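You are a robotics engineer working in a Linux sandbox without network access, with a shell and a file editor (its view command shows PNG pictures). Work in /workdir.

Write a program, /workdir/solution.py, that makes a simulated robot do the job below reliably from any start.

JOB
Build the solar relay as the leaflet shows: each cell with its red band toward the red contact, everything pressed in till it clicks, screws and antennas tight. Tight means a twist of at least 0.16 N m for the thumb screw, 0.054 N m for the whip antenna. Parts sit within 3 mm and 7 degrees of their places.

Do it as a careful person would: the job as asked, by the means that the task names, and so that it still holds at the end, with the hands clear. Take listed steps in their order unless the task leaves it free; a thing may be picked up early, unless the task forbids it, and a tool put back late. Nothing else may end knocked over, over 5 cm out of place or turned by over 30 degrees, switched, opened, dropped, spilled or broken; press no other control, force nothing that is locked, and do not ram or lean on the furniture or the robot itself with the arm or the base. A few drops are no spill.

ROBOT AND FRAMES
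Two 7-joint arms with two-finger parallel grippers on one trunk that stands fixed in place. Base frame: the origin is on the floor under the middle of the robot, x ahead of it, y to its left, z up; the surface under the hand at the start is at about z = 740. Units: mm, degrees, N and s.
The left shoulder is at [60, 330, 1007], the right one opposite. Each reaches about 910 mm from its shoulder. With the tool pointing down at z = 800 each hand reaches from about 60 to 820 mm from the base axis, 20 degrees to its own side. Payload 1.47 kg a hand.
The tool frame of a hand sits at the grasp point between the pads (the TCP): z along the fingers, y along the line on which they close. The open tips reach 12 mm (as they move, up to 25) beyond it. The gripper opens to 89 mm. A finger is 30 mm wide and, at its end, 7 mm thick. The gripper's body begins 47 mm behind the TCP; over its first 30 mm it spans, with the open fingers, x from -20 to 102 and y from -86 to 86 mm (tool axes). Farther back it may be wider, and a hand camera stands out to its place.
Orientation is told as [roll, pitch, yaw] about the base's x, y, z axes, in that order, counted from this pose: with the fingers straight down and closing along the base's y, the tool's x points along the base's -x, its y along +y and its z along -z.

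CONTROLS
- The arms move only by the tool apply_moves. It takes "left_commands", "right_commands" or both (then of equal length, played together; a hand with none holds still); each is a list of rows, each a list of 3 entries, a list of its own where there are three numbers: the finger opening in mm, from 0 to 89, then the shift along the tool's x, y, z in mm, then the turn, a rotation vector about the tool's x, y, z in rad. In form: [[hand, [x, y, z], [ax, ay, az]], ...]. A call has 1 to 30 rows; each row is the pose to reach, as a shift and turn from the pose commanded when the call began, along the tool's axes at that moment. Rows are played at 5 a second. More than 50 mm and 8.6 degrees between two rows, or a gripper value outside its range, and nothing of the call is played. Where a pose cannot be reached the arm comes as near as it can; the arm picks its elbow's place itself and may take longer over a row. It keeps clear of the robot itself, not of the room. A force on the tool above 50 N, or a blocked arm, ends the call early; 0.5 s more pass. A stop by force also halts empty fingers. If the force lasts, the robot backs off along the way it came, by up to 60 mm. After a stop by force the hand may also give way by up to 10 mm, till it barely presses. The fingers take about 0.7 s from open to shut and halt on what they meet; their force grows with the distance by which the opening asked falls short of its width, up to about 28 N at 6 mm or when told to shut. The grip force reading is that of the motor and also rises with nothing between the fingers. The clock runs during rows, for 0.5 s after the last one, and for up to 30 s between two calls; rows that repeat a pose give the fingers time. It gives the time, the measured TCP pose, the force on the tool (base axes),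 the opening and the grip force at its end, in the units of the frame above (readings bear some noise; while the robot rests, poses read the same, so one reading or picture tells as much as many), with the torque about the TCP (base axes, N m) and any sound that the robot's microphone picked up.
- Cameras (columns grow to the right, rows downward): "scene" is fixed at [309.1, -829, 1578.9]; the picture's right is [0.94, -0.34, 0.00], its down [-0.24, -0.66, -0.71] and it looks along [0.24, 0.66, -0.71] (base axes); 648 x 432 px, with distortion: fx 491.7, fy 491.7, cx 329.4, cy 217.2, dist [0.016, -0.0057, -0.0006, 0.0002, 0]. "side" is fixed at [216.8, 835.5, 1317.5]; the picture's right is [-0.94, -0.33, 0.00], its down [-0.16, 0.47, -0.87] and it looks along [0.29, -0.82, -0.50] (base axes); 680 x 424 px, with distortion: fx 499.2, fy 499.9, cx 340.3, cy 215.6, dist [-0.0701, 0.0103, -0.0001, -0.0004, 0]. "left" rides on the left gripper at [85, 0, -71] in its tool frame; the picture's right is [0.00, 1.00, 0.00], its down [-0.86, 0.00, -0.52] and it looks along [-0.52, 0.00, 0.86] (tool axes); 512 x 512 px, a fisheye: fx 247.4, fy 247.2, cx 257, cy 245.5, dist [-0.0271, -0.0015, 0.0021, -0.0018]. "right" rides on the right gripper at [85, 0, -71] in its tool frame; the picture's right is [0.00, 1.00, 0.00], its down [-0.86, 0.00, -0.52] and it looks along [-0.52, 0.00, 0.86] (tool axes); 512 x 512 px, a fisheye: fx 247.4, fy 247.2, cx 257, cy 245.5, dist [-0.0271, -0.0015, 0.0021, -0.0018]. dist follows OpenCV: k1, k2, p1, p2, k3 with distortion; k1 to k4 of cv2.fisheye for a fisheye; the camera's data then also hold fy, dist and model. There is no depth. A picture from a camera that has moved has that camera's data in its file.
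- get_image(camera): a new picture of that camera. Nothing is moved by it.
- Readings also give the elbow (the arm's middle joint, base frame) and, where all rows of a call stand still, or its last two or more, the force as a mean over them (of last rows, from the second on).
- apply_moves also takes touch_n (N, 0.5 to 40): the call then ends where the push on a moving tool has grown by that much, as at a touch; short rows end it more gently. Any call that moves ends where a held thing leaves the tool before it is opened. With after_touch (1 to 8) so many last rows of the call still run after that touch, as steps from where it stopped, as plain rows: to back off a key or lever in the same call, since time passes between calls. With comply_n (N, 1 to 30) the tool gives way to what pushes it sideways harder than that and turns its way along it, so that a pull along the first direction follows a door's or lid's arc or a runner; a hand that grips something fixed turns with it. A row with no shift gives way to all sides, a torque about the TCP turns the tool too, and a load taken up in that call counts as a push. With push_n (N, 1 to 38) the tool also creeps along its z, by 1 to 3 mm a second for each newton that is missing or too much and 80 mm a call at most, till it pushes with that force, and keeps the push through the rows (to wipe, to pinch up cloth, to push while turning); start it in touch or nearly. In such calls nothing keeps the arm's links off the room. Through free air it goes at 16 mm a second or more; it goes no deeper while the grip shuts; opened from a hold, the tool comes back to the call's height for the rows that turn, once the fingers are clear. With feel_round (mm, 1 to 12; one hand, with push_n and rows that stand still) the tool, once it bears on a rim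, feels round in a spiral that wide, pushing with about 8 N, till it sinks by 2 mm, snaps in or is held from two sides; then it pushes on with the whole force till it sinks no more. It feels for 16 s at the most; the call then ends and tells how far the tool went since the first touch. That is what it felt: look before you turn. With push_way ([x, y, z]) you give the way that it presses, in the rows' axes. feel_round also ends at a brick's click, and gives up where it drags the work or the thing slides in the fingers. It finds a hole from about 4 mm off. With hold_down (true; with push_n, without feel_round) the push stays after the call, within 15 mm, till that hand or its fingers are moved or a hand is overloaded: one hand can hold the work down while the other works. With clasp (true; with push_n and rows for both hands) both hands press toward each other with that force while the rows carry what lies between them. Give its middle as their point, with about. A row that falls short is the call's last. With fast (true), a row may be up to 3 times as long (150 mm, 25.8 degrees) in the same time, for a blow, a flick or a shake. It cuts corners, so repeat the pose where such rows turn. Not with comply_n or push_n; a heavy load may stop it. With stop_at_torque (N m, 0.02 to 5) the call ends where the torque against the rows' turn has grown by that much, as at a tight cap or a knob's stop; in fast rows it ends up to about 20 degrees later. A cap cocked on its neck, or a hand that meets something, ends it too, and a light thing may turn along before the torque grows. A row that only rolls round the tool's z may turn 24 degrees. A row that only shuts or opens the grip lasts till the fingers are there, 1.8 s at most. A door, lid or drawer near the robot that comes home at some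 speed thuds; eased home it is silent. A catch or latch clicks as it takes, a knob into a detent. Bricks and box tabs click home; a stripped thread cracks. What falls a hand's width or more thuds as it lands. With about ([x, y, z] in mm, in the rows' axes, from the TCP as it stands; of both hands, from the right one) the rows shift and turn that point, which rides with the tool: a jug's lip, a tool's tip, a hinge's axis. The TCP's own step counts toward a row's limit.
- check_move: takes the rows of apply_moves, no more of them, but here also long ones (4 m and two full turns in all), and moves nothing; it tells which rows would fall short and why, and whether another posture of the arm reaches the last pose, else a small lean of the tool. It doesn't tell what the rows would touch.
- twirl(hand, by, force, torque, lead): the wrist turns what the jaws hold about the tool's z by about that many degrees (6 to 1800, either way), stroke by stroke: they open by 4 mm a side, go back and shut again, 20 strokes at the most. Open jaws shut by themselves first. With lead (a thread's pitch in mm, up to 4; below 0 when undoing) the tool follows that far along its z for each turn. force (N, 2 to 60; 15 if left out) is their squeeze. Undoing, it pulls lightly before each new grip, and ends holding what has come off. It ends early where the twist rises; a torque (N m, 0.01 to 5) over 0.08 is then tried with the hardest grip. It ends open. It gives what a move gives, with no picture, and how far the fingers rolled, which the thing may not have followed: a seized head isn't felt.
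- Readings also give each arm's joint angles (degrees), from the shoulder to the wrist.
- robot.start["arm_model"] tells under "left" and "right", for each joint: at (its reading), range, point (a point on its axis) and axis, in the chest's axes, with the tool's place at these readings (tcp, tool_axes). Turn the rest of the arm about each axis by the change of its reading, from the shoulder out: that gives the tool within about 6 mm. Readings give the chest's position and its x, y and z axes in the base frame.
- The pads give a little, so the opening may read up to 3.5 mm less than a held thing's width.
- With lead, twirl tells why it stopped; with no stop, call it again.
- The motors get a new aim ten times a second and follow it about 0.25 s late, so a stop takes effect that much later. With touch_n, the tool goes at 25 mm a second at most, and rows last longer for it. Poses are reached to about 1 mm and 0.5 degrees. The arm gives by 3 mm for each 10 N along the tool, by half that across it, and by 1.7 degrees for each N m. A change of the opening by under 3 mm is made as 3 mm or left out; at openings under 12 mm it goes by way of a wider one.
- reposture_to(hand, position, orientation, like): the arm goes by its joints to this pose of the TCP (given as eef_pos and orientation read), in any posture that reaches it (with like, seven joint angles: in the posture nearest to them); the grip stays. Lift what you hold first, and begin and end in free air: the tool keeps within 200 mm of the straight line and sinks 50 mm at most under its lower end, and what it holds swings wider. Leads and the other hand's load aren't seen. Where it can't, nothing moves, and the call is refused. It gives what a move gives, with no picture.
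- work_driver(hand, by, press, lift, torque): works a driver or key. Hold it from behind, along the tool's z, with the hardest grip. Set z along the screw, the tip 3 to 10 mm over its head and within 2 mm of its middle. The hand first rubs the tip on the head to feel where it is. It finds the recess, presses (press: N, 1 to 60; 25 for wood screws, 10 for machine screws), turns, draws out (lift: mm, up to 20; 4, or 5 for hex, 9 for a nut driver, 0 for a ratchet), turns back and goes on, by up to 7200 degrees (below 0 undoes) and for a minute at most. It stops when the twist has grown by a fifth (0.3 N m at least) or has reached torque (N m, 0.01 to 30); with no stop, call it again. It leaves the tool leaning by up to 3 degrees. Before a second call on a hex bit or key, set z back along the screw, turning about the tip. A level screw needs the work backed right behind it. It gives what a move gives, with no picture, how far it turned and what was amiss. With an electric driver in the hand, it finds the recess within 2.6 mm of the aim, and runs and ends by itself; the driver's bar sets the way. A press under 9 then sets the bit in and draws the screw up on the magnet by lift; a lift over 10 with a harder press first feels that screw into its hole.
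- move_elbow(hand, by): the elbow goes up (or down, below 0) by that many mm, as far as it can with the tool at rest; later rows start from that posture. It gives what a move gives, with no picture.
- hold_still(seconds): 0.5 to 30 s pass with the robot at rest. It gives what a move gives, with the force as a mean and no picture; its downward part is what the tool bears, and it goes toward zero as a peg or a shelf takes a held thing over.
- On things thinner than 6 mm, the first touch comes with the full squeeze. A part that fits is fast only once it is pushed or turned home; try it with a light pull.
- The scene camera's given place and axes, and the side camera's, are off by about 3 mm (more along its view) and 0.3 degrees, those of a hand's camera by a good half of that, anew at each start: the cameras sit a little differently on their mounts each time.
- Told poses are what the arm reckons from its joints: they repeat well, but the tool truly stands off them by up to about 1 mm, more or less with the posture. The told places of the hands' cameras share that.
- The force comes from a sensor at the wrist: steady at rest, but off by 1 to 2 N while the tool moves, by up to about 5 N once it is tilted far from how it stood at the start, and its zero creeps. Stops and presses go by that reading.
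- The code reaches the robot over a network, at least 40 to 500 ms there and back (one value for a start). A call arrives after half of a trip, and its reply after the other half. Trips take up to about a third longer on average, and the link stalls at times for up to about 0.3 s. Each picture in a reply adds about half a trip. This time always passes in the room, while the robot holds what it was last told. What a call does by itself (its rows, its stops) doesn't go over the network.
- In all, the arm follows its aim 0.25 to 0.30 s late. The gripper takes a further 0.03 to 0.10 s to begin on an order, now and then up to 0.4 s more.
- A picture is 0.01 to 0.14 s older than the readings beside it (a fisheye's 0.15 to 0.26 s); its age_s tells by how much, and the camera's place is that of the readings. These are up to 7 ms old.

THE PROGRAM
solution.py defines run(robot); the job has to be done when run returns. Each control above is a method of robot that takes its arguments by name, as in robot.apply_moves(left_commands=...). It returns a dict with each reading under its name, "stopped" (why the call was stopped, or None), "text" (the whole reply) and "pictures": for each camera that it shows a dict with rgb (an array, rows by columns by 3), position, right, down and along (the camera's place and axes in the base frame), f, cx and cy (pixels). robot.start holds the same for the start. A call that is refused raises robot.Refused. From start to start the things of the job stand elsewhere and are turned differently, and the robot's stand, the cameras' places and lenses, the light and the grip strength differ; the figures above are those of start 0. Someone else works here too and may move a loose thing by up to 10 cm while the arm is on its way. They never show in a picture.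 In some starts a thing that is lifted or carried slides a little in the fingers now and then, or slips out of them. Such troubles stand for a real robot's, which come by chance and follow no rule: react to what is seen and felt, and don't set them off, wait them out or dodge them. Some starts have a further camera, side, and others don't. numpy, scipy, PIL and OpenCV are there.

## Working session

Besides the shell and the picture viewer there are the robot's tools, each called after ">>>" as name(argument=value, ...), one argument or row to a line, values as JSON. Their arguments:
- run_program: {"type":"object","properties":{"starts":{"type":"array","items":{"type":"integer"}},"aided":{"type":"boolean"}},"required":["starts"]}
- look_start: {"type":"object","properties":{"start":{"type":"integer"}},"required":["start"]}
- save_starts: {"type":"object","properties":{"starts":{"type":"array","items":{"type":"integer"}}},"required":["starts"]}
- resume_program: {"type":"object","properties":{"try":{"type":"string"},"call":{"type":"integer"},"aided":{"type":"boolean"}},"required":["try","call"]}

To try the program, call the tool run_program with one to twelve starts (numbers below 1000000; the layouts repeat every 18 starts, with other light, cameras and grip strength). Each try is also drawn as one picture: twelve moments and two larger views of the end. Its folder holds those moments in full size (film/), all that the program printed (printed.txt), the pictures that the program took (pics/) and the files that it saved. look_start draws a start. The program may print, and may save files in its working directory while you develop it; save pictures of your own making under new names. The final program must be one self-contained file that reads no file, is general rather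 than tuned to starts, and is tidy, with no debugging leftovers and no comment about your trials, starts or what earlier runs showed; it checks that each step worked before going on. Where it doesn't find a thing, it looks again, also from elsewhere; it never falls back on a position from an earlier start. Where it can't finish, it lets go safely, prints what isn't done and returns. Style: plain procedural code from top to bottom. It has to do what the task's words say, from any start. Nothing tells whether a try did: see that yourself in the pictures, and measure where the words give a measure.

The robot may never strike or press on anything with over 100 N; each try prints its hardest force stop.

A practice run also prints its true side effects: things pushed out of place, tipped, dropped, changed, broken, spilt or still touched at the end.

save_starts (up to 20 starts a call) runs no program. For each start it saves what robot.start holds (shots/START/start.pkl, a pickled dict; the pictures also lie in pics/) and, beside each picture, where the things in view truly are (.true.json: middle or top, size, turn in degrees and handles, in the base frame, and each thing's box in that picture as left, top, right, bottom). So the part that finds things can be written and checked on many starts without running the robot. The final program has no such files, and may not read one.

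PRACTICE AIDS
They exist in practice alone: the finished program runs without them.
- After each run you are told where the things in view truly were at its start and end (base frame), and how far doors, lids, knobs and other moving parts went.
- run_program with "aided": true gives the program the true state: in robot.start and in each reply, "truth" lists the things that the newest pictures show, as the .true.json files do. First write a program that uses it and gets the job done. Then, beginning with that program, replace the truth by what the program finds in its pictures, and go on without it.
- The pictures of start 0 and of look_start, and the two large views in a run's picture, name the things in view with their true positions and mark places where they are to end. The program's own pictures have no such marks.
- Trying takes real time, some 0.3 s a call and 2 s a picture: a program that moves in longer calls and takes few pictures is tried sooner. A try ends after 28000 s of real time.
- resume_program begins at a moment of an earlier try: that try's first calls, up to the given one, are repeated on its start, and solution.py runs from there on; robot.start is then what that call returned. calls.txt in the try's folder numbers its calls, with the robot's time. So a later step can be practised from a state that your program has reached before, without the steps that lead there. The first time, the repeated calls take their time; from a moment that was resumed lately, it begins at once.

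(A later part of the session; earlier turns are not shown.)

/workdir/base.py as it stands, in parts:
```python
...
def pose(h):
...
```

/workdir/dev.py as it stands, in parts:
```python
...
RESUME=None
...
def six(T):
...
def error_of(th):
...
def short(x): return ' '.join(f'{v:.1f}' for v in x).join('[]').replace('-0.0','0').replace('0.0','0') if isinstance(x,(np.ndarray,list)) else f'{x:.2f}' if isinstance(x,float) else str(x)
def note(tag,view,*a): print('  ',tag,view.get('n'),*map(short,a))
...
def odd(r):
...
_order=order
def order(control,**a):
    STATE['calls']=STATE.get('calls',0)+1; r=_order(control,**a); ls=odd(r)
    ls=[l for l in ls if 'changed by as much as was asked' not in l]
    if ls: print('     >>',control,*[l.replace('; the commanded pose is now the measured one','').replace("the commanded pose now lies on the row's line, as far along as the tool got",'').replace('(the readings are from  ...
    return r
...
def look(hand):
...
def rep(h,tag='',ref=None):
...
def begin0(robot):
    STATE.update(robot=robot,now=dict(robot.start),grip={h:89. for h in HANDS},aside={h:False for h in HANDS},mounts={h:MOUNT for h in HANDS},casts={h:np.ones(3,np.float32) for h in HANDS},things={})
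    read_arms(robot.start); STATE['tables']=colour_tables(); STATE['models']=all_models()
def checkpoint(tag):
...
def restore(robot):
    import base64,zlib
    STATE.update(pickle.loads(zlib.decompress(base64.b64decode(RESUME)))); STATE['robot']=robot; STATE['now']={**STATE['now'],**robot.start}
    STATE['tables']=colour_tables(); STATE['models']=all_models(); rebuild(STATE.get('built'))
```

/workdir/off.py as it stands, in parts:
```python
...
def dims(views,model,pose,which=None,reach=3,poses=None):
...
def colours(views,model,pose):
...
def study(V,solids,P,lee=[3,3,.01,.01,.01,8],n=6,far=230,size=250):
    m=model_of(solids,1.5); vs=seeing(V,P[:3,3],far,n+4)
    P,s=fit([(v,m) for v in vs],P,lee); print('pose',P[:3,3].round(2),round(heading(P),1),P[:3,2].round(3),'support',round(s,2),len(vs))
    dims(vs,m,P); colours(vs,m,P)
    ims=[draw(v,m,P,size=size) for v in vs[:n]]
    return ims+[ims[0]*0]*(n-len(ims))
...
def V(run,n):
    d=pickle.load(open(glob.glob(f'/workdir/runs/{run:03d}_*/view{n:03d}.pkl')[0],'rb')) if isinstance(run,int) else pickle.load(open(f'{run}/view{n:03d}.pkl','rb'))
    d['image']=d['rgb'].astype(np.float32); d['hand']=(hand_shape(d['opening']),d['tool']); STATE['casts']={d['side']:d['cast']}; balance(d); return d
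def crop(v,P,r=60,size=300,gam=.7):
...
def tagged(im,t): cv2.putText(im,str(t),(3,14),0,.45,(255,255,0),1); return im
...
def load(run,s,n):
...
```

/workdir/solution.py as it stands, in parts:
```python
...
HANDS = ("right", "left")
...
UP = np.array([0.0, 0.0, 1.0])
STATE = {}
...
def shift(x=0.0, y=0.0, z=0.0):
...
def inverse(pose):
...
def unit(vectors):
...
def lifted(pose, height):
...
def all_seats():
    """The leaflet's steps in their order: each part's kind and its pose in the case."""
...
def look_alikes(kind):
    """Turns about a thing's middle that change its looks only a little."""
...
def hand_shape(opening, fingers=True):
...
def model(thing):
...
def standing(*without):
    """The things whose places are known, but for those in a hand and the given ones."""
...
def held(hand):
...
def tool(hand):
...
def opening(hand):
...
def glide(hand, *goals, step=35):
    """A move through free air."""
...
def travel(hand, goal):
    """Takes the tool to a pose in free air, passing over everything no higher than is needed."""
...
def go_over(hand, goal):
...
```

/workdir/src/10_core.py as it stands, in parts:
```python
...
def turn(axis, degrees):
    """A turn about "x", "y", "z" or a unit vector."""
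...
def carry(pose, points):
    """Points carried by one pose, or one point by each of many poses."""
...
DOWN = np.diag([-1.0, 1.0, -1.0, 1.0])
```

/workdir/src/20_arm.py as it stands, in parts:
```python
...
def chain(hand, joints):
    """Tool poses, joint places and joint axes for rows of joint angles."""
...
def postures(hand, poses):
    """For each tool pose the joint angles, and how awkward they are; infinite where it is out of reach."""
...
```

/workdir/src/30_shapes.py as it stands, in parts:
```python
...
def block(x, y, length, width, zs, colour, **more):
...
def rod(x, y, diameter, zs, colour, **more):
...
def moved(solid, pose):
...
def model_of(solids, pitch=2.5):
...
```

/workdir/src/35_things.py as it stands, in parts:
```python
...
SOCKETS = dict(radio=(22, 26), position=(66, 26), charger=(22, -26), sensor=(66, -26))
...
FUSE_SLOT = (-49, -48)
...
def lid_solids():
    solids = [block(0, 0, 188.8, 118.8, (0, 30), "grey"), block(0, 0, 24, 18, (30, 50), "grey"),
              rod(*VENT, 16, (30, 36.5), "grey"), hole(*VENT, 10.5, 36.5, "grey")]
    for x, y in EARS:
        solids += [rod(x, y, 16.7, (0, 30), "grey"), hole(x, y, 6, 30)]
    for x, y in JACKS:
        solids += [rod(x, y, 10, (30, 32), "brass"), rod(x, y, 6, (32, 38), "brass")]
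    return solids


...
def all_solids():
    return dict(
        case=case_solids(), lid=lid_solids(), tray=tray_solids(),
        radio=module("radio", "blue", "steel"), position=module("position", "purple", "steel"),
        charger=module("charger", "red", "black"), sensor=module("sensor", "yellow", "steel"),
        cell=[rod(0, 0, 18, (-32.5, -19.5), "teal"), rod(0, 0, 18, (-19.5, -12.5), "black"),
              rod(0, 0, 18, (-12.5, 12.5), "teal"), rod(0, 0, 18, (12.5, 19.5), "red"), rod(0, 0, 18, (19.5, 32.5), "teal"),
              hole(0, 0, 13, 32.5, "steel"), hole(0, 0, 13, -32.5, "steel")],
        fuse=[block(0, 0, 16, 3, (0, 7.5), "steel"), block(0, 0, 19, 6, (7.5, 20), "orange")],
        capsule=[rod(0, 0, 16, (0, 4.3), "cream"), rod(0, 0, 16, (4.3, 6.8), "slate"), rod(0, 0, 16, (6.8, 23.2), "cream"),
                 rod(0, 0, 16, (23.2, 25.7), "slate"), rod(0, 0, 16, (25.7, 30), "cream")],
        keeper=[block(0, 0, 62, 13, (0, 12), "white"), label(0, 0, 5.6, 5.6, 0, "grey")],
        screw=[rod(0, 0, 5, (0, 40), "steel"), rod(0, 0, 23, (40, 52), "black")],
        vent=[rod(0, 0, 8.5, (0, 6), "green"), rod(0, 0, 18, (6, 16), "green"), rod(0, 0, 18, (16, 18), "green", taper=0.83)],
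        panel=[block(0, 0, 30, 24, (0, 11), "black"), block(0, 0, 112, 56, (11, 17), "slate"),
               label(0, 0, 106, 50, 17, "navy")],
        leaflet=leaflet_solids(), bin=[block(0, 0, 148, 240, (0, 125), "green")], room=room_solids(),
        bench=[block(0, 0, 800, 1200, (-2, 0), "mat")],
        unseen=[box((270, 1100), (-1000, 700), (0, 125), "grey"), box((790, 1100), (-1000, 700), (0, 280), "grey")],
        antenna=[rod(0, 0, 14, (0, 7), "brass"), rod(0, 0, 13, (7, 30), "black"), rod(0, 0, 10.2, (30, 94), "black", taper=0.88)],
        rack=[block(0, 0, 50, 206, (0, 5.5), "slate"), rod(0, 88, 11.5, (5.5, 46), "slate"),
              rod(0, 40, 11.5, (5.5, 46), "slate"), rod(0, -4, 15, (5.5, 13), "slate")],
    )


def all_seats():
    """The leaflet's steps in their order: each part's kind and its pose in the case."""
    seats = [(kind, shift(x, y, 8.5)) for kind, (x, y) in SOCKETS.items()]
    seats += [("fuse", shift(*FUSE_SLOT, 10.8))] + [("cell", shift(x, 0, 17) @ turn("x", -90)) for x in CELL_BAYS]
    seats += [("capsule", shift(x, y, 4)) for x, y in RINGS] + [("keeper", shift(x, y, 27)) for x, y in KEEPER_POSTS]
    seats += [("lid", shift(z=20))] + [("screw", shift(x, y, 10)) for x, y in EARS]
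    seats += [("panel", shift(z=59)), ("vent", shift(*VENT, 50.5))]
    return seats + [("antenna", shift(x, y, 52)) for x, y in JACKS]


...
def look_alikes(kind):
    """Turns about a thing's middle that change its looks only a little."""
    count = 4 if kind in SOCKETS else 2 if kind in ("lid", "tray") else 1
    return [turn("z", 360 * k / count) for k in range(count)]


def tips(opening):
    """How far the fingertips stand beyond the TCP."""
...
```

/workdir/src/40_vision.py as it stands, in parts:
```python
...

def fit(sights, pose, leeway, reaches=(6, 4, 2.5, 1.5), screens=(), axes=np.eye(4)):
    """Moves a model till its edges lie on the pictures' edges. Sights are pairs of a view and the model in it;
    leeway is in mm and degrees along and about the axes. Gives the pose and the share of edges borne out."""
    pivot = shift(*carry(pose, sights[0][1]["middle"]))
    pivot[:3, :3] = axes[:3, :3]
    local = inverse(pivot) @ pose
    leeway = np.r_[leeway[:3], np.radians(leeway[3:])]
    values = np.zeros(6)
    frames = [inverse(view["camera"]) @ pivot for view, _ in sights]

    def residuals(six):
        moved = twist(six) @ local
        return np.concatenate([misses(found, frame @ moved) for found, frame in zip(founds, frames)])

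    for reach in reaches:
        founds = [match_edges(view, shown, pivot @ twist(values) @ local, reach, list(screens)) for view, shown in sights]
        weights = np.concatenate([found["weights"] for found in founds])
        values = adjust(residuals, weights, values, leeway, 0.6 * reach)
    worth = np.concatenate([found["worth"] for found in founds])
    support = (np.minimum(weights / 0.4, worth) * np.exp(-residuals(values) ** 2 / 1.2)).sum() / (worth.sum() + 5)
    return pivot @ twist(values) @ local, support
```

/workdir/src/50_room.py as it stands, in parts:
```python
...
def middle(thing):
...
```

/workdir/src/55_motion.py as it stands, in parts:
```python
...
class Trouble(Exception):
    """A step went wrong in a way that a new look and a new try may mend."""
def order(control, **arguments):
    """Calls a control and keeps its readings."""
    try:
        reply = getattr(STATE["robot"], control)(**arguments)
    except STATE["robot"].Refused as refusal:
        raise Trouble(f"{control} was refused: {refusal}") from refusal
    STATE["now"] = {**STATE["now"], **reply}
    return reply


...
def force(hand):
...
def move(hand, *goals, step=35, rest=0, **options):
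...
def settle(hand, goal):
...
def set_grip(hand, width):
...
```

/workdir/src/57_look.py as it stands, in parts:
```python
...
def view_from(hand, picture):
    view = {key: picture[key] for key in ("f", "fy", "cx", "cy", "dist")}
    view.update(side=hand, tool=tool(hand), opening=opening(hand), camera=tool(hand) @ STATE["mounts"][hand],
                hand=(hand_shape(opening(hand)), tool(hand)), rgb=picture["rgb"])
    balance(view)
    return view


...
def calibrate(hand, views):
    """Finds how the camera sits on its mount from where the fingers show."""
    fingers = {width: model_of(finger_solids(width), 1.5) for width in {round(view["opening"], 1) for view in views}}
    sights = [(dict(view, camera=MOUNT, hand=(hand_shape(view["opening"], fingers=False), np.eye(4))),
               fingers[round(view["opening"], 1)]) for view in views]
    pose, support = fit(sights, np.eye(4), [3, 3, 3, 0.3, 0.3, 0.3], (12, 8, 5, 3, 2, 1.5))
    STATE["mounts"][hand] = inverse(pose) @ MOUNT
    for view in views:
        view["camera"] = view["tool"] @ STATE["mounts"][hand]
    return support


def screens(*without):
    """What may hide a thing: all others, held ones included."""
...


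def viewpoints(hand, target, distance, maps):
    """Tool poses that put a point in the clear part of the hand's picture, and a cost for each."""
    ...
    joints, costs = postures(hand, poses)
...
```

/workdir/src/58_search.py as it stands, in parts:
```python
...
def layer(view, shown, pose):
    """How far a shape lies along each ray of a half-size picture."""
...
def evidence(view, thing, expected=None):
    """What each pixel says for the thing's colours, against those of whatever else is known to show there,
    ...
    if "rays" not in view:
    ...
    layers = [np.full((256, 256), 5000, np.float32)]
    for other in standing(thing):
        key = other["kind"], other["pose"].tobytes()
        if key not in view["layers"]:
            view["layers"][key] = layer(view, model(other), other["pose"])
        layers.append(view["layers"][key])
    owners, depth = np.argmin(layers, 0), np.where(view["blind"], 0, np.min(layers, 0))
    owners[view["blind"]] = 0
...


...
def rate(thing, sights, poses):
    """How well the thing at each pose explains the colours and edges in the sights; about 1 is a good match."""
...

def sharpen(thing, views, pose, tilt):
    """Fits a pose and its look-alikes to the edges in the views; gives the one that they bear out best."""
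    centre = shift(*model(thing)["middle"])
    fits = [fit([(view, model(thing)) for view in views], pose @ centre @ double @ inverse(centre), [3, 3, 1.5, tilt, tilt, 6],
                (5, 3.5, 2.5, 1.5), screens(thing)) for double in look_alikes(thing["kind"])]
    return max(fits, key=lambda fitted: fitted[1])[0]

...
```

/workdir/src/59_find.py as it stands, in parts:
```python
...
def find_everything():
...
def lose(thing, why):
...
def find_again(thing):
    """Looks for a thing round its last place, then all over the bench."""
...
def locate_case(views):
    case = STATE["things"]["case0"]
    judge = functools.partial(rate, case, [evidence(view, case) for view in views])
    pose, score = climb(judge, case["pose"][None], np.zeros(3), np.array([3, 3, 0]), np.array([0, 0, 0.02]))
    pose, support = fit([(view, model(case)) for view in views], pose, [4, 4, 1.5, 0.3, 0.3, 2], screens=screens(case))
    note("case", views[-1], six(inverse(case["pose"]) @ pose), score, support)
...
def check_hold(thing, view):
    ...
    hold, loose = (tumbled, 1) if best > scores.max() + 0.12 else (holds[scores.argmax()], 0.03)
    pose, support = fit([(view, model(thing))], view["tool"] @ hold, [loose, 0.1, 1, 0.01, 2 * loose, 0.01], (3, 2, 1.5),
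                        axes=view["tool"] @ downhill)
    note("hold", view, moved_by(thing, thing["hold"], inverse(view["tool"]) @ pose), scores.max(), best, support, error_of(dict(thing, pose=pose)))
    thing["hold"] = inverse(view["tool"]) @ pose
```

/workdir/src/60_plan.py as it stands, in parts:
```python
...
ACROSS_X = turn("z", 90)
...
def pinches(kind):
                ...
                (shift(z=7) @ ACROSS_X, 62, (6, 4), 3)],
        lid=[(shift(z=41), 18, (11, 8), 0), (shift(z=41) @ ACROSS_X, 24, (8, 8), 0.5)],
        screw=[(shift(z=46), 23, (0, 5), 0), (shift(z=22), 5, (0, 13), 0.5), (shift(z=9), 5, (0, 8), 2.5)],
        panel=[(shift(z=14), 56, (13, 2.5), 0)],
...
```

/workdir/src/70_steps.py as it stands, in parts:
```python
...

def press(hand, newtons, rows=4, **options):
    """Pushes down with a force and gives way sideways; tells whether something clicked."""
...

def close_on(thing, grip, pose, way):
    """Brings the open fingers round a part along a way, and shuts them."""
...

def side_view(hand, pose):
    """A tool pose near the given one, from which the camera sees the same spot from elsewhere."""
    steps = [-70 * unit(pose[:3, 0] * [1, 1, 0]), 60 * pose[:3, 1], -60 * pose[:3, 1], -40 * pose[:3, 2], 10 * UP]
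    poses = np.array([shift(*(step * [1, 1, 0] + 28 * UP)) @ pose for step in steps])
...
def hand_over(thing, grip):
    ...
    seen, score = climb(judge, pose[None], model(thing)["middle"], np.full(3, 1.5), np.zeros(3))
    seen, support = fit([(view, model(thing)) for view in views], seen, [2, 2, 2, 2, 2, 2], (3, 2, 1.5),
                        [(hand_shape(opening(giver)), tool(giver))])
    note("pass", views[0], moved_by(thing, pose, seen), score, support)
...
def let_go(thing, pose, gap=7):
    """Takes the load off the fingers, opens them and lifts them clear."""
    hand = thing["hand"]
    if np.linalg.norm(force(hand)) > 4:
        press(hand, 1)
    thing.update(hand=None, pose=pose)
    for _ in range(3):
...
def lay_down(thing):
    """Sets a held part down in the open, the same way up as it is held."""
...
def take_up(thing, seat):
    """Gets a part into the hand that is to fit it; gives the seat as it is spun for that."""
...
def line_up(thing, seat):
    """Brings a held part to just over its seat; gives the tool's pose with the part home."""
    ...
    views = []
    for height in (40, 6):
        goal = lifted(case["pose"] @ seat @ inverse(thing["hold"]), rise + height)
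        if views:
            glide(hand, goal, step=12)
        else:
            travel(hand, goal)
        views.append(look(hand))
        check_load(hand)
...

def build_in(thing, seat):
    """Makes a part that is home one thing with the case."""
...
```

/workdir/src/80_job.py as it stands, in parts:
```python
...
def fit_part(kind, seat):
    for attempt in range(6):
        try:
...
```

View /workdir/v/a.png

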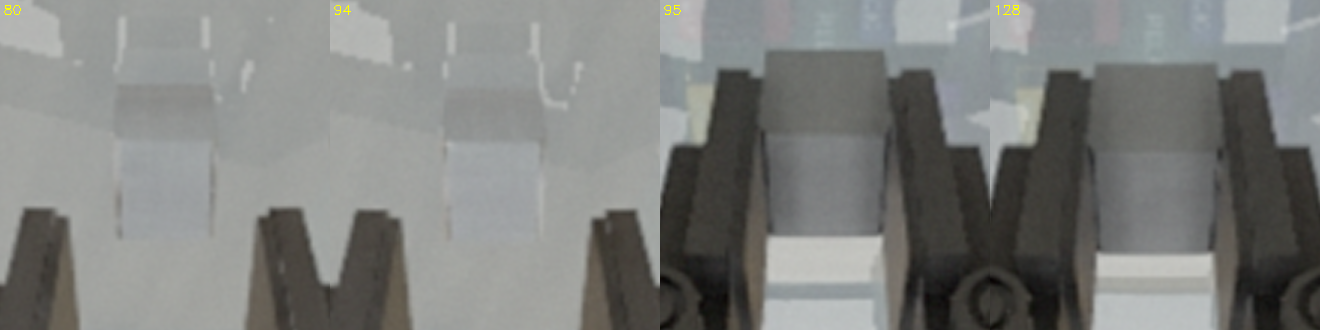

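```bash
cd /workdir; python - <<'E'
p='src/60_plan.py'; s=open(p).read()
s=s.replace('lid=[(shift(z=41), 18, (11, 8), 0), (shift(z=41) @ ACROSS_X, 24, (8, 8), 0.5)]','lid=[(shift(z=41) @ ACROSS_X, 24, (8, 8), 0), (shift(z=41), 20, (11, 8), 6)]')
open(p,'w').write(s)
p='src/58_search.py'; s=open(p).read()
s=s.replace('''    for other in standing(thing):
        key = other["kind"], other["pose"].tobytes()
        if key not in view["layers"]:
            view["layers"][key] = layer(view, model(other), other["pose"])
        layers.append(view["layers"][key])
''','''    for shown, pose in screens(view, thing):
        key = id(shown), pose.tobytes()
        if key not in view["layers"]:
            view["layers"][key] = layer(view, shown, pose)
        layers.append(view["layers"][key])
''')
s=s.replace('''(5, 3.5, 2.5, 1.5), screens(thing)) for double''','''(5, 3.5, 2.5, 1.5), thing) for double''')
open(p,'w').write(s)
p='src/57_look.py'; s=open(p).read()
a=s.index('def screens'); b=s.index('def viewpoints')
s=s[:a]+'''def screens(view, thing):
    """What may hide a thing in a view: the other things that stand about, and what the hands held then."""
    things = [(other, other["pose"]) for other in standing(thing)] + view["loads"]
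    return [(model(other), pose) for other, pose in things if other is not thing]


'''+s[b:]
s=s.replace('''hand=(hand_shape(opening(hand)), tool(hand)), rgb=picture["rgb"])''','''hand=(hand_shape(opening(hand)), tool(hand)), rgb=picture["rgb"],
                loads=[(held(side), tool(side) @ held(side)["hold"]) for side in HANDS if held(side) is not None])''')
s=s.replace('''               fingers[round(view["opening"], 1)]) for view in views]''','''               fingers[round(view["opening"], 1)], []) for view in views]''')
open(p,'w').write(s)
p='src/40_vision.py'; s=open(p).read()
s=s.replace('''reaches=(6, 4, 2.5, 1.5), screens=(), axes=np.eye(4)):
    """Moves a model till its edges lie on the pictures' edges. Sights are pairs of a view and the model in it;
    leeway is in mm and degrees along and about the axes. Gives the pose and the share of edges borne out."""''','''reaches=(6, 4, 2.5, 1.5), axes=np.eye(4)):
    """Moves a model till its edges lie on the pictures' edges. A sight is a view, the model and what may hide it;
    leeway is in mm and degrees along and about the axes. Gives the pose and the share of edges borne out."""''')
s=s.replace('for view, _ in sights]','for view, _, _ in sights]').replace('reach, list(screens)) for view, shown in sights]','reach, hiding) for view, shown, hiding in sights]')
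open(p,'w').write(s)
p='src/58_search.py'; s=open(p).read()
s=s.replace('''def sharpen(thing''','''def fit_thing(thing, views, pose, *settings, **options):
    return fit([(view, model(thing), screens(view, thing)) for view in views], pose, *settings, **options)


def sharpen(thing''')
s=s.replace('''    fits = [fit([(view, model(thing)) for view in views], pose @ centre @ double @ inverse(centre), [3, 3, 1.5, tilt, tilt, 6],
                (5, 3.5, 2.5, 1.5), thing) for double in look_alikes(thing["kind"])]''','''    fits = [fit_thing(thing, views, pose @ centre @ double @ inverse(centre), [3, 3, 1.5, tilt, tilt, 6], (5, 3.5, 2.5, 1.5))
            for double in look_alikes(thing["kind"])]''')
open(p,'w').write(s)
p='src/59_find.py'; s=open(p).read()
s=s.replace('fit([(view, model(case)) for view in views], pose, [4, 4, 1.5, 0.3, 0.3, 2], screens=screens(case))','fit_thing(case, views, pose, [4, 4, 1.5, 0.3, 0.3, 2])')
s=s.replace('[evidence(view, case) for view in views]','[evidence(view, case, case["pose"]) for view in views]')
s=s.replace('fit([(view, model(thing))], view["tool"] @ hold,','fit([(view, model(thing), [])], view["tool"] @ hold,')
s=s.replace('''    thing["hold"] = inverse(view["tool"]) @ pose
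''','''    thing["hold"], view["loads"] = inverse(view["tool"]) @ pose, [(thing, pose)]
''')
open(p,'w').write(s)
p='src/70_steps.py'; s=open(p).read()
s=s.replace('''fit([(view, model(thing)) for view in views], seen, [2, 2, 2, 2, 2, 2], (3, 2, 1.5),
                        [(hand_shape(opening(giver)), tool(giver))])''','''fit([(view, model(thing), [(hand_shape(opening(giver)), tool(giver))]) for view in views],
                        seen, [2, 2, 2, 2, 2, 2], (3, 2, 1.5))''')
s=s.replace('''def side_view(hand, pose):''','''def side_view(hand, pose, length=65):''').replace('steps = [-70 * unit(pose[:3, 0] * [1, 1, 0]), 60 * pose[:3, 1], -60 * pose[:3, 1], -40 * pose[:3, 2], 10 * UP]','steps = [-length * unit(pose[:3, 0] * [1, 1, 0]), length * pose[:3, 1], -length * pose[:3, 1], -40 * pose[:3, 2], 10 * UP]')
s=s.replace('''    for height in (40, 6):
        goal = lifted(case["pose"] @ seat @ inverse(thing["hold"]), rise + height)
        if views:
            glide(hand, goal, step=12)
        else:
            travel(hand, goal)
''','''    for _ in range(2):
        goal = lifted(case["pose"] @ seat @ inverse(thing["hold"]), rise + 6)
        if views:
            go_over(hand, goal)
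        else:
            travel(hand, side_view(hand, lifted(goal, 15), 30 + 0.7 * model(thing)["radius"]))
''')
open(p,'w').write(s)
p='dev.py'; s=open(p).read()
s=s.replace("""r=_order(control,**a); ls=odd(r)""","""
    try: r=_order(control,**a)
    except Trouble:
        print('     REFUSED',control,{k:short(v) for k,v in a.items() if 'commands' not in k},'from',*[short(STATE['now'][h+k]) for h in HANDS for k in ('_eef_pos','_orientation','_joint angles')]); STATE['calls']-=0; raise
    ls=odd(r)""").replace("STATE.get('calls',0)+1; \n","STATE.get('calls',0)+1\n")
open(p,'w').write(s)
p='off.py'; s=open(p).read()
s=s.replace("d['hand']=(hand_shape(d['opening']),d['tool']);","d['hand']=(hand_shape(d['opening']),d['tool']); d.setdefault('loads',[]);").replace("fit([(v,m) for v in vs]","fit([(v,m,[]) for v in vs]")
open(p,'w').write(s)
E
cat > ex.py <<'E'
def run(robot):
    if RESUME: restore(robot)
    else: begin0(robot); find_everything()
    seats=all_seats()
    for number in range(STATE.get('number',0),LAST):
        STATE['number']=number; checkpoint(f'step{number}')
        try: fit_part(*seats[number])
        except Trouble as e: print('FAILED',e); break
    STATE['number']=LAST; checkpoint('end')
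    print('\n'*3000)
E
cat > rb.sh <<'E'
#!/bin/bash
# rb.sh runs/X/check.pkl LAST [ex file]
cd /workdir; R=$1 ./build.sh ${3:-ex.py}; echo "LAST=$2" >> solution.py
E
chmod +x rb.sh; sed -i 's/for attempt in range(6):/for attempt in range(STATE.get("attempts",3)):/' src/80_job.py; grep -n "reposture\|get_image" runs/015_start5/calls.txt | sed -n '/^139:/,/^160:/p' | head -12; sed -n 139,160p runs/015_start5/calls.txt | tr '\n' ';'; ./rb.sh runs/015_start9/check_0344_step11.pkl 18
```

```text
139:139 250.9 s get_image
141:141 261.4 s reposture_to
142:142 262.1 s get_image
144:144 264.4 s get_image
155:155 283.6 s reposture_to
156:156 284.3 s get_image
157:157 286.2 s reposture_to
158:158 287.0 s get_image
160:160 292.9 s reposture_to
139 250.9 s get_image;140 257.5 s apply_moves;141 261.4 s reposture_to;142 262.1 s get_image;143 263.7 s apply_moves;144 264.4 s get_image;145 266.8 s apply_moves;146 267.7 s apply_moves;147 269.5 s apply_moves;148 270.9 s apply_moves;149 272.3 s apply_moves;150 274.4 s apply_moves;151 275.9 s apply_moves;152 279.2 s apply_moves;153 280.3 s apply_moves;154 281.7 s apply_moves;155 283.6 s reposture_to;156 284.3 s get_image;157 286.2 s reposture_to;158 287.0 s get_image;159 291.0 s apply_moves;160 292.9 s reposture_to;2014 solution.py
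```

>>> resume_program(
  try="015_start9",
  call=344,
  aided=true,
)

```text
start 9: the program ran to its end; ended at 801 s after 108 calls; force stops 0; side effects: none; picture: runs/016_start9/film.png
truly, at the start (base frame, mm): relay case middle [504.0, -182.0, 758.0], turned 179.0 degrees; drying capsule middle [650.0, -61.0, 755.0], turned 59.0 degrees; drying capsule middle [706.0, -198.0, 755.0], turned 18.0 degrees; relay lid middle [408.0, -407.0, 765.0], turned -74.0 degrees; radio module middle [689.0, 184.0, 749.0], turned 56.0 degrees; position module middle [780.0, 151.0, 749.0], turned 106.0 degrees; charger module middle [756.0, 86.0, 750.0], turned 26.0 degrees; sensor module middle [605.0, 290.0, 750.0], turned -95.0 degrees; lithium cell middle [703.0, -40.0, 749.0], turned -150.0 degrees; lithium cell middle [575.0, 220.0, 753.0], turned -169.0 degrees; fuse middle [436.0, -79.0, 743.0], turned -81.0 degrees; cell keeper middle [545.0, -51.0, 746.0], turned -174.0 degrees; cell keeper middle [446.0, 263.0, 746.0], turned 62.0 degrees; thumb screw middle [730.0, -272.0, 751.0], turned 20.0 degrees; thumb screw middle [724.0, -577.0, 751.0], turned -103.0 degrees; vent cap middle [643.0, -284.0, 749.0], turned 86.0 degrees
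truly, at the end (base frame, mm): relay case middle [484.0, -176.0, 758.0], turned 179.0 degrees; drying capsule middle [495.0, -220.0, 759.0], turned 57.0 degrees; drying capsule middle [496.0, -131.0, 759.0], turned -165.0 degrees; relay lid middle [484.0, -176.0, 785.0], turned 179.0 degrees; radio module middle [462.0, -201.0, 758.0], turned 179.0 degrees; position module middle [418.0, -200.0, 758.0], turned 179.0 degrees; charger module middle [463.0, -149.0, 758.0], turned 179.0 degrees; sensor module middle [419.0, -148.0, 758.0], turned 179.0 degrees; lithium cell middle [514.0, -176.0, 757.0], turned 179.0 degrees; lithium cell middle [552.0, -177.0, 757.0], turned 178.0 degrees; fuse middle [534.0, -129.0, 762.0], turned 179.0 degrees; cell keeper middle [534.0, -155.0, 773.0], turned 179.0 degrees; cell keeper middle [533.0, -199.0, 773.0], turned -1.0 degrees; thumb screw middle [731.0, -275.0, 751.0], turned -72.0 degrees; thumb screw middle [724.0, -577.0, 751.0], turned -103.0 degrees; vent cap middle [643.0, -284.0, 749.0], turned 86.0 degrees
```

```bash
cd /workdir; ls runs | tail -3; grep -v "^$" runs/016_start9/printed.txt | cut -c1-260 | head -70
```

```text
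015_start5
015_start9
016_start9
lid0 right cost 0.2 lean 0 w 24  t 591.4 call 344
   found 79 [0.3 -0.2 -0.2 0.2 -0.1 0.1] ERR [-0.4 -0.2  0.1] 0 tilt 0
   down [-0.3 0 -0.3] F [0.5 -0.6 -0.3] open 35.6 t 632.7
   shut [-0.4 0.1 -0.2] F [-0.4 -1.2 0.7] open 26.0 t 633.7
     >> apply_moves stopped in row 1 (right hand): the held thing left the tool
TROUBLE the lid0 slipped out of the fingers
lid0 right cost 0.5 lean 0 w 24  t 677.3 call 381
   found 93 [-0.1 -0.6 0.3 0 -0.4 0] ERR [-0.3 -0.7  0.4] 0 tilt 0
   down [0.1 0.3 -0.5] F [0.5 -0.3 -0.4] open 36.1 t 701.5
   shut [0.1 0.3 -0.3] F [0.6 -0.7 -0.5] open 26.0 t 702.6
   hold 95 [0 0 4.2 0 0 0] 1.10 1.12 0.48 ERR [ 0.2  0.  -0.7] 0 tilt 1
   case 95 [-0.4 -0.4 -0.5 0.1 0 0] 2.11 0.58
   hold 96 [0 0 0.1 0 0 0] 0.99 1.02 0.43 ERR [-0.3 -0.7 -1.1] 0 tilt 0
   case 96 [0 0.1 -0.1 0 0 0] 1.71 0.55
   over [-0.9 -0.4 8.3] F [0.8 -0.5 -1.8] open 26.0 t 717.1
   touch [0.3 -0.1 -0.3] F [0.1 -0.4 0] open 26.0 t 719.1
   12 N [0.3 -0.1 -0.3] F [-0.2 -0.8 8.2] open 26.0 t 720.7
   24 N [0.3 0.1 -0.5] F [1.4 0.6 18.1] open 26.0 t 722.4
   36 N [0.1 0.3 -0.7] F [0.6 0.4 31.5] open 26.0 t 724.0
   case 97 [7.9 3.3 0.1 0 0 -1.6] 0.62 0.13
   seen 97 1.50 0.73 ERR [-4.4 -1.2  0.1] 2 tilt 0
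   top touch [0.7 0 0.1] F [0.8 -0.5 0] open 0.0 t 736.8
   top 38 [0.8 -0.4 -0.4] F [-1.2 -1.0 35.1] open 0.0 t 739.1
   top more [0.8 -0.2 -0.4] F [-4.0 -2.0 41.4] open 0.0 t 740.7
   case 98 [-2.7 1.4 0 0 0 -0.8] 0.57 0.11
   seen 98 -1.50 0.86 ERR [-1.8 -2.8  0.1] 2 tilt 0
screw0 right cost 6.7 lean 10 w 5 PASS t 743.6 call 417
   found 99 [0 -1.1 0 0 0 -0.9] ERR [-0.5 -0.3  0.6] 0 tilt 90
   down [-0.5 0 -0.3] F [0.7 -0.3 0.2] open 16.8 t 759.7
   shut [-0.4 -0.1 -0.1] F [1.0 -0.8 0.4] open 12.0 t 760.8
TROUBLE the fingers missed the screw
screw0 right cost 6.7 lean 10 w 5 PASS t 764.7 call 428
   found 101 [0.9 -2.8 0 0 0 -0.1] ERR [-0.5 -1.2  0.6] 90 tilt 90
   down [-0.2 -0.3 0] F [0.8 -0.9 0.3] open 17.7 t 778.5
   shut [-0.2 -0.3 0.2] F [0.8 -0.6 0.6] open 11.5 t 779.6
TROUBLE the fingers missed the screw
screw0 right cost 6.7 lean 10 w 5 PASS t 783.6 call 441
   found 103 [0 -0.7 0 0 0 -0.5] ERR [-0.5 -0.9  0.6] 90 tilt 90
   down [-0.4 0.3 -0.3] F [0.8 -0.8 0.1] open 17.2 t 796.8
   shut [-0.5 0.2 -0.1] F [0.5 -0.2 0.3] open 11.5 t 797.9
TROUBLE the fingers missed the screw
FAILED the screw could not be fitted
```

```bash
cd /workdir; cat > t9.py <<'E'
from off import *
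ims=[]
for n in (99,100,101,102):
    v=V('runs/016_start9',n); th=v['things']['screw0']; P=th['pose']
    ims.append(tagged(crop(v,carry(P,[0,0,26]),65,330),n))
cv2.imwrite('v/a.png',np.hstack(ims)[...,::-1])
E
export OMP_NUM_THREADS=1 OPENBLAS_NUM_THREADS=1; python t9.py | cut -c1-200
```

```text
(no output)
```

View /workdir/v/a.png

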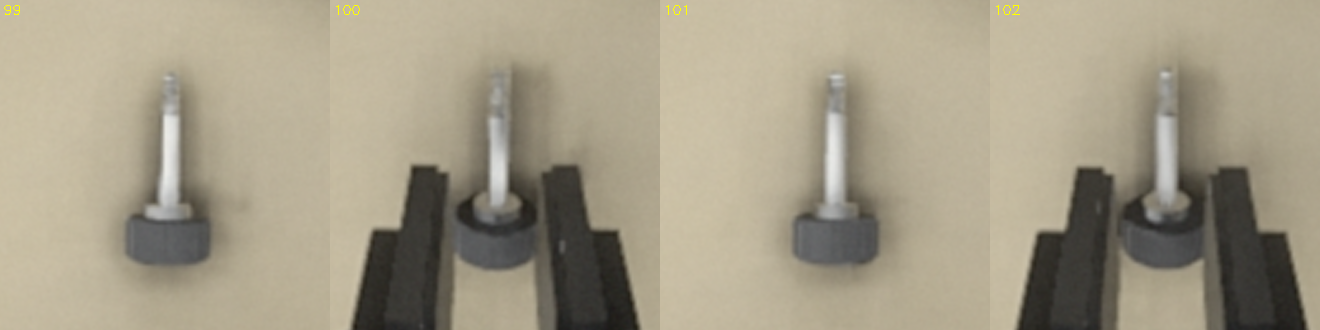

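```bash
cd /workdir; cat > t9.py <<'E'
from off import *
vs=[V('runs/016_start9',n) for n in (101,102,103,104)]
print([t for t in vs[0]['truth'] if 'screw' in t['name']])
P=vs[2]['things']['screw0']['pose']
m=model_of([rod(0,0,5,(0,36),'steel'),rod(0,0,12,(36,40),'steel'),rod(0,0,23,(40,52),'black')],1)
for pair in (vs[:2],vs[2:]):
    Q,s=fit([(v,m,[]) for v in pair],P,[3,3,1,3,3,3]); print(Q[:3,3],Q[:3,2],s); dims(pair,m,Q); colours(pair,m,Q)
import json
for f in glob.glob('shots/*/pics/*scene.true.json')[:6]:
    d=json.load(open(f)); d=d if isinstance(d,list) else d.get('things',d)
    print([ (t['size'],t['centre'][2]) for t in d if 'screw' in t['name']])
cv2.imwrite('v/a.png',np.hstack([crop(v,carry(P,[0,0,40]),28,330,.55) for v in vs])[...,::-1])
E
export OMP_NUM_THREADS=1 OPENBLAS_NUM_THREADS=1; python t9.py | cut -c1-300
```

```text
[{'name': 'thumb screw', 'centre': [731.0, -274.0, 751.0], 'size': [23.0, 23.0, 52.0], 'yaw': -70.0, 'tilt': 90, 'foot_top_z': [737.0, 765.0]}, {'name': 'thumb screw', 'centre': [724.0, -577.0, 751.0], 'size': [23.0, 23.0, 52.0], 'yaw': -103.0, 'tilt': 90, 'foot_top_z': [740.0, 763.0]}]
[ 755.07655185 -266.2896667   749.15597596] [-0.94066218 -0.33892568  0.01685373] 0.6097913215177675
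 0 steel  mid   -0.2   -0.0 size   5.0   5.1 z   1.0  36.2 | d [-0.2 -0.   1.  -0.2  0.   0.2] w 54
 1 steel  mid   -0.6   -0.1 size  12.4  11.6 z  36.7  40.3 | d [-0.8  0.2  0.7 -0.5 -0.3  0.3] w 36
 2 black  mid   -0.0    0.0 size  22.3  23.4 z  40.2  51.8 | d [ 0.4 -0.1  0.2 -0.5  0.1 -0.2] w 84
    steel 227 [[91, 87, 75], [126, 123, 112], [179, 179, 175]] fit 0.6
    black 313 [[26, 25, 22], [51, 51, 50], [69, 69, 67]] fit 0.86
[ 754.7949871  -267.3687381   749.45537265] [-0.94451833 -0.3279232   0.01874845] 0.5611864658160237
 0 steel  mid   -0.1    0.1 size   5.1   4.8 z   0.3  36.3 | d [-0.2  0.2  0.3 -0.1 -0.   0.3] w 53
 1 steel  mid   -0.0   -0.2 size  11.7  12.2 z  36.9  40.5 | d [ 0.2 -0.2  0.9 -0.2 -0.1  0.5] w 36
 2 black  mid    0.6   -0.1 size  22.1  23.1 z  40.3  51.8 | d [ 1.1  0.   0.3  0.  -0.1 -0.2] w 77
    steel 227 [[92, 88, 77], [124, 120, 107], [178, 178, 173]] fit 0.61
    black 317 [[26, 25, 22], [51, 50, 49], [64, 63, 62]] fit 0.86
[([23.0, 23.0, 52.0], 751.0), ([23.0, 23.0, 52.0], 751.0)]
[([23.0, 23.0, 52.0], 751.0), ([23.0, 23.0, 52.0], 751.0)]
[([23.0, 23.0, 52.0], 751.0), ([23.0, 23.0, 52.0], 751.0)]
[([23.0, 23.0, 52.0], 751.0), ([23.0, 23.0, 52.0], 751.0)]
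[([23.0, 23.0, 52.0], 751.0), ([23.0, 23.0, 52.0], 751.0)]
[([23.0, 23.0, 52.0], 751.0), ([23.0, 23.0, 52.0], 751.0)]
```

View /workdir/v/a.png

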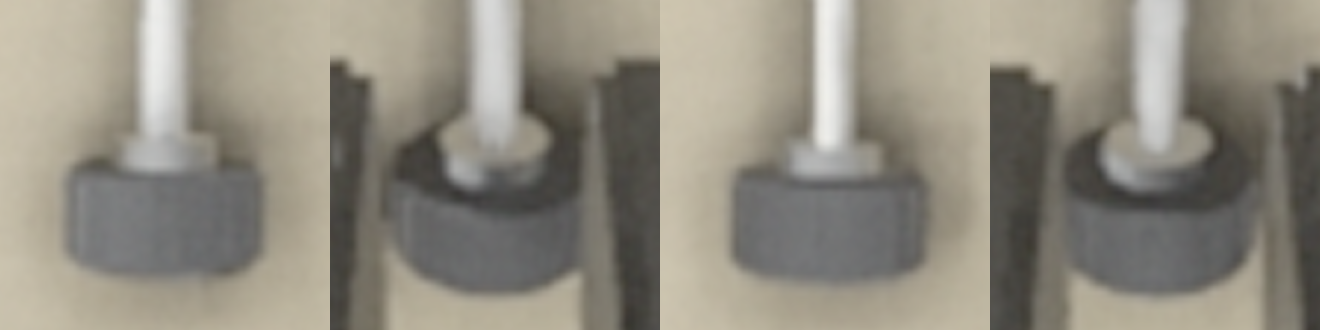

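```bash
cd /workdir; cat > t9.py <<'E'
from off import *
ims=[]
for run,n in (('015_start9',61),('015_start9',62),('015_start5',83),('015_start5',91),('015_start9',78)):
    v=V('runs/'+run,n); th=v['things'].get('keeper0') or v['things']['keeper1']; P=th['pose'] if not th['hand'] else v['tool']@th['hold']
    ims.append(tagged(crop(v,carry(P,[0,0,6]),62,280,1.5),n))
cv2.imwrite('v/a.png',np.hstack(ims)[...,::-1])
E
export OMP_NUM_THREADS=1 OPENBLAS_NUM_THREADS=1; python t9.py | cut -c1-300
```

```text
(no output)
```

View /workdir/v/a.png

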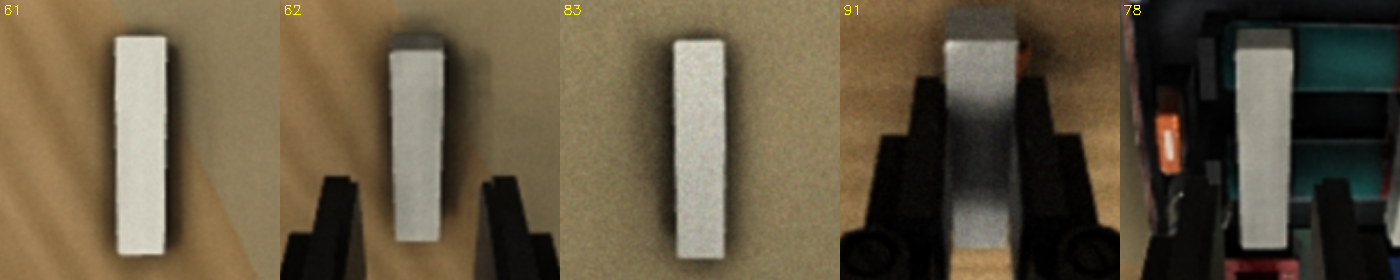

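```bash
cd /workdir; python - <<'E'
p='src/35_things.py'; s=open(p).read()
s=s.replace('block(0, 0, 24, 18, (30, 50), "grey"),','block(0, 0, 26, 20, (30, 49), "grey"),\n              block(0, 0, 26, 20, (49, 50), "grey", taper=0.91),')
s=s.replace('screw=[rod(0, 0, 5, (0, 40), "steel"), rod(0, 0, 23, (40, 52), "black")]','screw=[rod(0, 0, 5, (0, 36.3), "steel"), rod(0, 0, 12, (36.3, 40), "steel"), rod(0, 0, 22.6, (40, 52), "black")]')
s=s.replace('shift(*FUSE_SLOT, 10.8)','shift(*FUSE_SLOT, 12)').replace('("screw", shift(x, y, 10))','("screw", shift(x, y, 14))')
s=s.replace('''    count = 4 if kind in SOCKETS else 2 if kind in ("lid", "tray") else 1
    return [turn("z", 360 * k / count) for k in range(count)]''','''    count = 4 if kind in (*SOCKETS, "keeper") else 2 if kind in ("lid", "tray") else 1
    return [turn("x" if kind == "keeper" else "z", 360 * k / count) for k in range(count)]''')
open(p,'w').write(s)
p='src/58_search.py'; s=open(p).read()
s=s.replace('key=lambda fitted: fitted[1])[0]','key=lambda fitted: fitted[1] + 0.015 * fitted[0][2, 2])[0]')
open(p,'w').write(s)
p='src/60_plan.py'; s=open(p).read()
s=s.replace('lid=[(shift(z=41) @ ACROSS_X, 24, (8, 8), 0), (shift(z=41), 20, (11, 8), 6)]','lid=[(shift(z=40.5) @ ACROSS_X, 26, (9, 8), 0), (shift(z=40.5), 20, (12, 8), 1)]')
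s=s.replace('(shift(z=22), 5, (0, 13), 0.5)','(shift(z=19), 5, (0, 13), 0.5)')
open(p,'w').write(s)
p='src/55_motion.py'; s=open(p).read()
s=s.replace('''    STATE["now"] = {**STATE["now"], **reply}
''','''    STATE["now"] = {**STATE["now"], **reply}
    STATE["heard"] += str(reply.get("heard") or "")
''')
open(p,'w').write(s)
p='dev.py'; s=open(p).read()
s=s.replace("things={})","things={},heard='')").replace("STATE['robot']=robot; STATE['now']={","STATE['robot']=robot; STATE['heard']=''; STATE['now']={")
open(p,'w').write(s)
p='src/70_steps.py'; s=open(p).read()
a=s.index('def press'); b=s.index('def close_on')
s=s[:a]+'''def press(hand, newtons, way=-UP, rows=4, **options):
    move(hand, tool(hand), rest=rows, push_n=newtons, push_way=(way @ tool(hand)[:3, :3]).tolist(), **options)


def ease(hand):
    """Takes a push off along the line in which the arm has given, so that the work isn't dragged."""
    if np.linalg.norm(force(hand)) > 4:
        poses, places, axes = chain(hand, np.array([STATE["now"][hand + "_joint angles"]]))
        levers = np.cross(axes[0], poses[0, :3, 3] - places[0])
        before = tool(hand)
        press(hand, 1, -unit(levers[:, 2] * [1, 1, 1.5, 1.5, 1.5, 2, 2] @ levers))
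        rep(hand, "eased " + short(unit(levers[:, 2] * [1, 1, 1.5, 1.5, 1.5, 2, 2] @ levers) * 10), before)


def touch_down(hand, goal):
    move(hand, goal, step=2, touch_n=2)


'''+s[b:]
s=s.replace('''    if np.linalg.norm(force(hand)) > 4:
        press(hand, 1)
    thing''','''    ease(hand)
    thing''')
a=s.index('def build_in')
s=s[:a].rstrip()+'\n'
open(p,'w').write(s)
open('src/80_job.py','w').write('''

# ---------------------------------------------------------------- fitting parts

TWISTS = dict(screw=0.21, antenna=0.075)
LOOSE_FITS = ("capsule", "lid")


def height(hand, goal):
    return tool(hand)[2, 3] - goal[2, 3]


def clicked():
    return "snap" in STATE["heard"] or "click" in STATE["heard"]


def enter(thing, goal, newtons, mouth):
    """Feels a part into the mouth of its seat, which it has found once it is that near home or sinks when pushed."""
    hand = thing["hand"]
    STATE["heard"] = ""
    touch_down(hand, lifted(goal, -3))
    rep(hand, "touch", goal)
    first = height(hand, goal)
    for options in (dict(comply_n=1.5), dict(feel_round=3.5)):
        press(hand, newtons, **options)
        rep(hand, "enter", goal)
        if clicked() or height(hand, goal) < max(mouth, first - 0.9):
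            return
    raise Trouble(f"the {thing['kind']} does not find its seat")


def press_top(thing, hand):
    """Presses a part home with the shut fingers."""
    top = np.r_[middle(thing)[:2], carry(thing["pose"], model(thing)["corners"])[:, 2].max()]
    set_grip(hand, 0)
    goal = shift(*top - carry(tool(hand), [0, 0, tips(0)])) @ tool(hand)
    settle(hand, lifted(goal, 14))
    touch_down(hand, lifted(goal, -2))
    rep(hand, "top touch", goal)
    for newtons in (20, 38):
        if not clicked():
            press(hand, newtons, comply_n=1.5)
            rep(hand, f"top {newtons}", goal)
    if not clicked():
        move(hand, lifted(tool(hand), -2.5), step=1, rest=2)
        rep(hand, "top more", goal)
    left = height(hand, goal)
    ease(hand)
    glide(hand, lifted(goal, 30), step=12)
    if not clicked() and left > 0.8:
        lose(thing, "does not go home")


def push_in(thing, seat, goal):
    hand, case, loose = thing["hand"], STATE["things"]["case0"], thing["kind"] in LOOSE_FITS
    enter(thing, goal, 12, 3.2)
    for newtons in () if loose else (25, 38):
        if not clicked() and height(hand, goal) > -3:
            press(hand, newtons, comply_n=1.5)
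            rep(hand, f"{newtons} N", goal)
    ease(hand)
    case["pose"] = shift(*(tool(hand) - goal)[:2, 3]) @ case["pose"]
    let_go(thing, case["pose"] @ seat)
    if not loose and not clicked():
        press_top(thing, hand)


def screw_in(thing, seat, goal):
    hand, case, kind = thing["hand"], STATE["things"]["case0"], thing["kind"]
    enter(thing, goal, 5, 20 if kind == "screw" else 7)
    touch_down(hand, goal)
    rep(hand, "thread", goal)
    pose = shift(*(tool(hand) - goal)[:3, 3]) @ case["pose"] @ seat
    print("   hold", six(thing["hold"] @ DOWN))
    if kind == "screw":
        let_go(thing, pose)
        grips = np.array([pose @ turn("z", yaw) @ shift(z=41) @ DOWN @ shift(z=-tips(23)) for yaw in range(0, 360, 15)])
        joints, costs = postures(hand, grips)
        grip = grips[np.argmin(costs + np.abs(joints[:, 6]) / 100)]
        set_grip(hand, 33)
        travel(hand, lifted(grip, 22))
        settle(hand, grip)
        set_grip(hand, 0)
        rep(hand, "regrip", grip)
    thing.update(hand=None, pose=case["pose"] @ seat)
    checkpoint(thing["name"] + "_twirl")
    before = tool(hand)
    for _ in range(3):
        reply = order("twirl", hand=hand, by=1800, force=15, torque=TWISTS[kind], lead=2)
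        rep(hand, "twirled", before)
        print("     ", error_of(thing), reply[hand + "_torque"], reply["stopped"], [key for key in reply if not key.startswith(HANDS)])
        if reply["stopped"] or "stop" in reply["text"].replace("stops so far", ""):
            break
    STATE["grip"][hand] = opening(hand)
    glide(hand, lifted(tool(hand), 50), step=12)


def confirm(thing, hand):
    """Looks whether a part has stayed at its seat."""
    view = look(hand)
    poses = np.array([shift(*step) @ thing["pose"] for step in itertools.product(np.arange(-2, 2.1), repeat=3)])
    score = rate(thing, [evidence(view, thing, thing["pose"])], poses).max()
    note("seen", view, score, error_of(thing))
    if score < 0.4:
        lose(thing, "has not stayed at its seat")


def build_in(thing, seat):
    """Makes a part that is home one thing with the case."""
    case, solids = STATE["things"]["case0"], model(STATE["things"]["case0"])["solids"]
    if thing["kind"] == "lid":
        solids = [solid for solid in solids if (np.abs(solid["top"][:, :2]).max(0) > (94, 59)).any()]
    case["kind"] = "case with " + thing["name"]
    STATE["models"][case["kind"]] = model_of(solids + [moved(solid, seat) for solid in model(thing)["solids"]])
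    del STATE["things"][thing["name"]]


def recover():
    """Takes the hands up out of the work, and has them set down what they hold."""
    for hand in HANDS:
        if not STATE["aside"][hand]:
            move(hand, lifted(tool(hand), 30), step=10)
    if STATE["things"]["case0"]["pose"] is None:
        find_again(STATE["things"]["case0"])
    for hand in HANDS:
        thing = held(hand)
        if thing is not None:
            lay_down(thing)
            thing.update(last=thing["pose"], pose=None)


def fit_part(kind, seat):
    for attempt in range(STATE.get("attempts", 3)):
        try:
            if attempt:
                recover()
            thing = next(thing for thing in STATE["things"].values() if thing["kind"] == kind)
            turned = take_up(thing, seat)
            hand, goal = thing["hand"], line_up(thing, turned)
            STATE.update(goal=goal, turned=turned); checkpoint(thing["name"] + "_over")
            (screw_in if kind in TWISTS else push_in)(thing, turned, goal)
            confirm(thing, hand)
            return build_in(thing, seat)
        except Trouble as trouble:
            print("TROUBLE", trouble)
    raise Trouble(f"the {kind} could not be fitted")
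''')
E
ls runs/016_start9/ | grep check; ./rb.sh runs/016_start9/check_0417_step12.pkl 18
```

```text
check_0344_step11.pkl
check_0399_lid0_over.pkl
check_0417_step12.pkl
check_0452_end.pkl
2032 solution.py
```

>>> resume_program(
  try="016_start9",
  call=417,
  aided=true,
)

```text
start 9: the program ran to its end; ended at 909 s after 86 calls; force stops 0; side effects: relay screw0 is still touched; picture: runs/017_start9/film.png
truly, at the start (base frame, mm): relay case middle [504.0, -182.0, 758.0], turned 179.0 degrees; drying capsule middle [650.0, -61.0, 755.0], turned 59.0 degrees; drying capsule middle [706.0, -198.0, 755.0], turned 18.0 degrees; relay lid middle [408.0, -407.0, 765.0], turned -74.0 degrees; radio module middle [689.0, 184.0, 749.0], turned 56.0 degrees; position module middle [780.0, 151.0, 749.0], turned 106.0 degrees; charger module middle [756.0, 86.0, 750.0], turned 26.0 degrees; sensor module middle [605.0, 290.0, 750.0], turned -95.0 degrees; lithium cell middle [703.0, -40.0, 749.0], turned -150.0 degrees; lithium cell middle [575.0, 220.0, 753.0], turned -169.0 degrees; fuse middle [436.0, -79.0, 743.0], turned -81.0 degrees; cell keeper middle [545.0, -51.0, 746.0], turned -174.0 degrees; cell keeper middle [446.0, 263.0, 746.0], turned 62.0 degrees; thumb screw middle [730.0, -272.0, 751.0], turned 20.0 degrees; thumb screw middle [724.0, -577.0, 751.0], turned -103.0 degrees; vent cap middle [643.0, -284.0, 749.0], turned 86.0 degrees
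truly, at the end (base frame, mm): relay case middle [478.0, -178.0, 758.0], turned 179.0 degrees; drying capsule middle [489.0, -222.0, 759.0], turned 56.0 degrees; drying capsule middle [490.0, -134.0, 759.0], turned -165.0 degrees; relay lid middle [329.0, -541.0, 765.0], turned -110.0 degrees; radio module middle [456.0, -204.0, 758.0], turned 179.0 degrees; position module middle [412.0, -203.0, 758.0], turned 179.0 degrees; charger module middle [457.0, -152.0, 758.0], turned 179.0 degrees; sensor module middle [413.0, -151.0, 758.0], turned 179.0 degrees; lithium cell middle [508.0, -179.0, 757.0], turned 179.0 degrees; lithium cell middle [546.0, -180.0, 757.0], turned 178.0 degrees; fuse middle [528.0, -131.0, 762.0], turned 179.0 degrees; cell keeper middle [528.0, -157.0, 773.0], turned 179.0 degrees; cell keeper middle [527.0, -201.0, 773.0], turned -1.0 degrees; thumb screw middle [400.0, 325.0, 915.0], turned 123.0 degrees; thumb screw middle [724.0, -577.0, 751.0], turned -103.0 degrees; vent cap middle [643.0, -284.0, 749.0], turned 86.0 degrees
```

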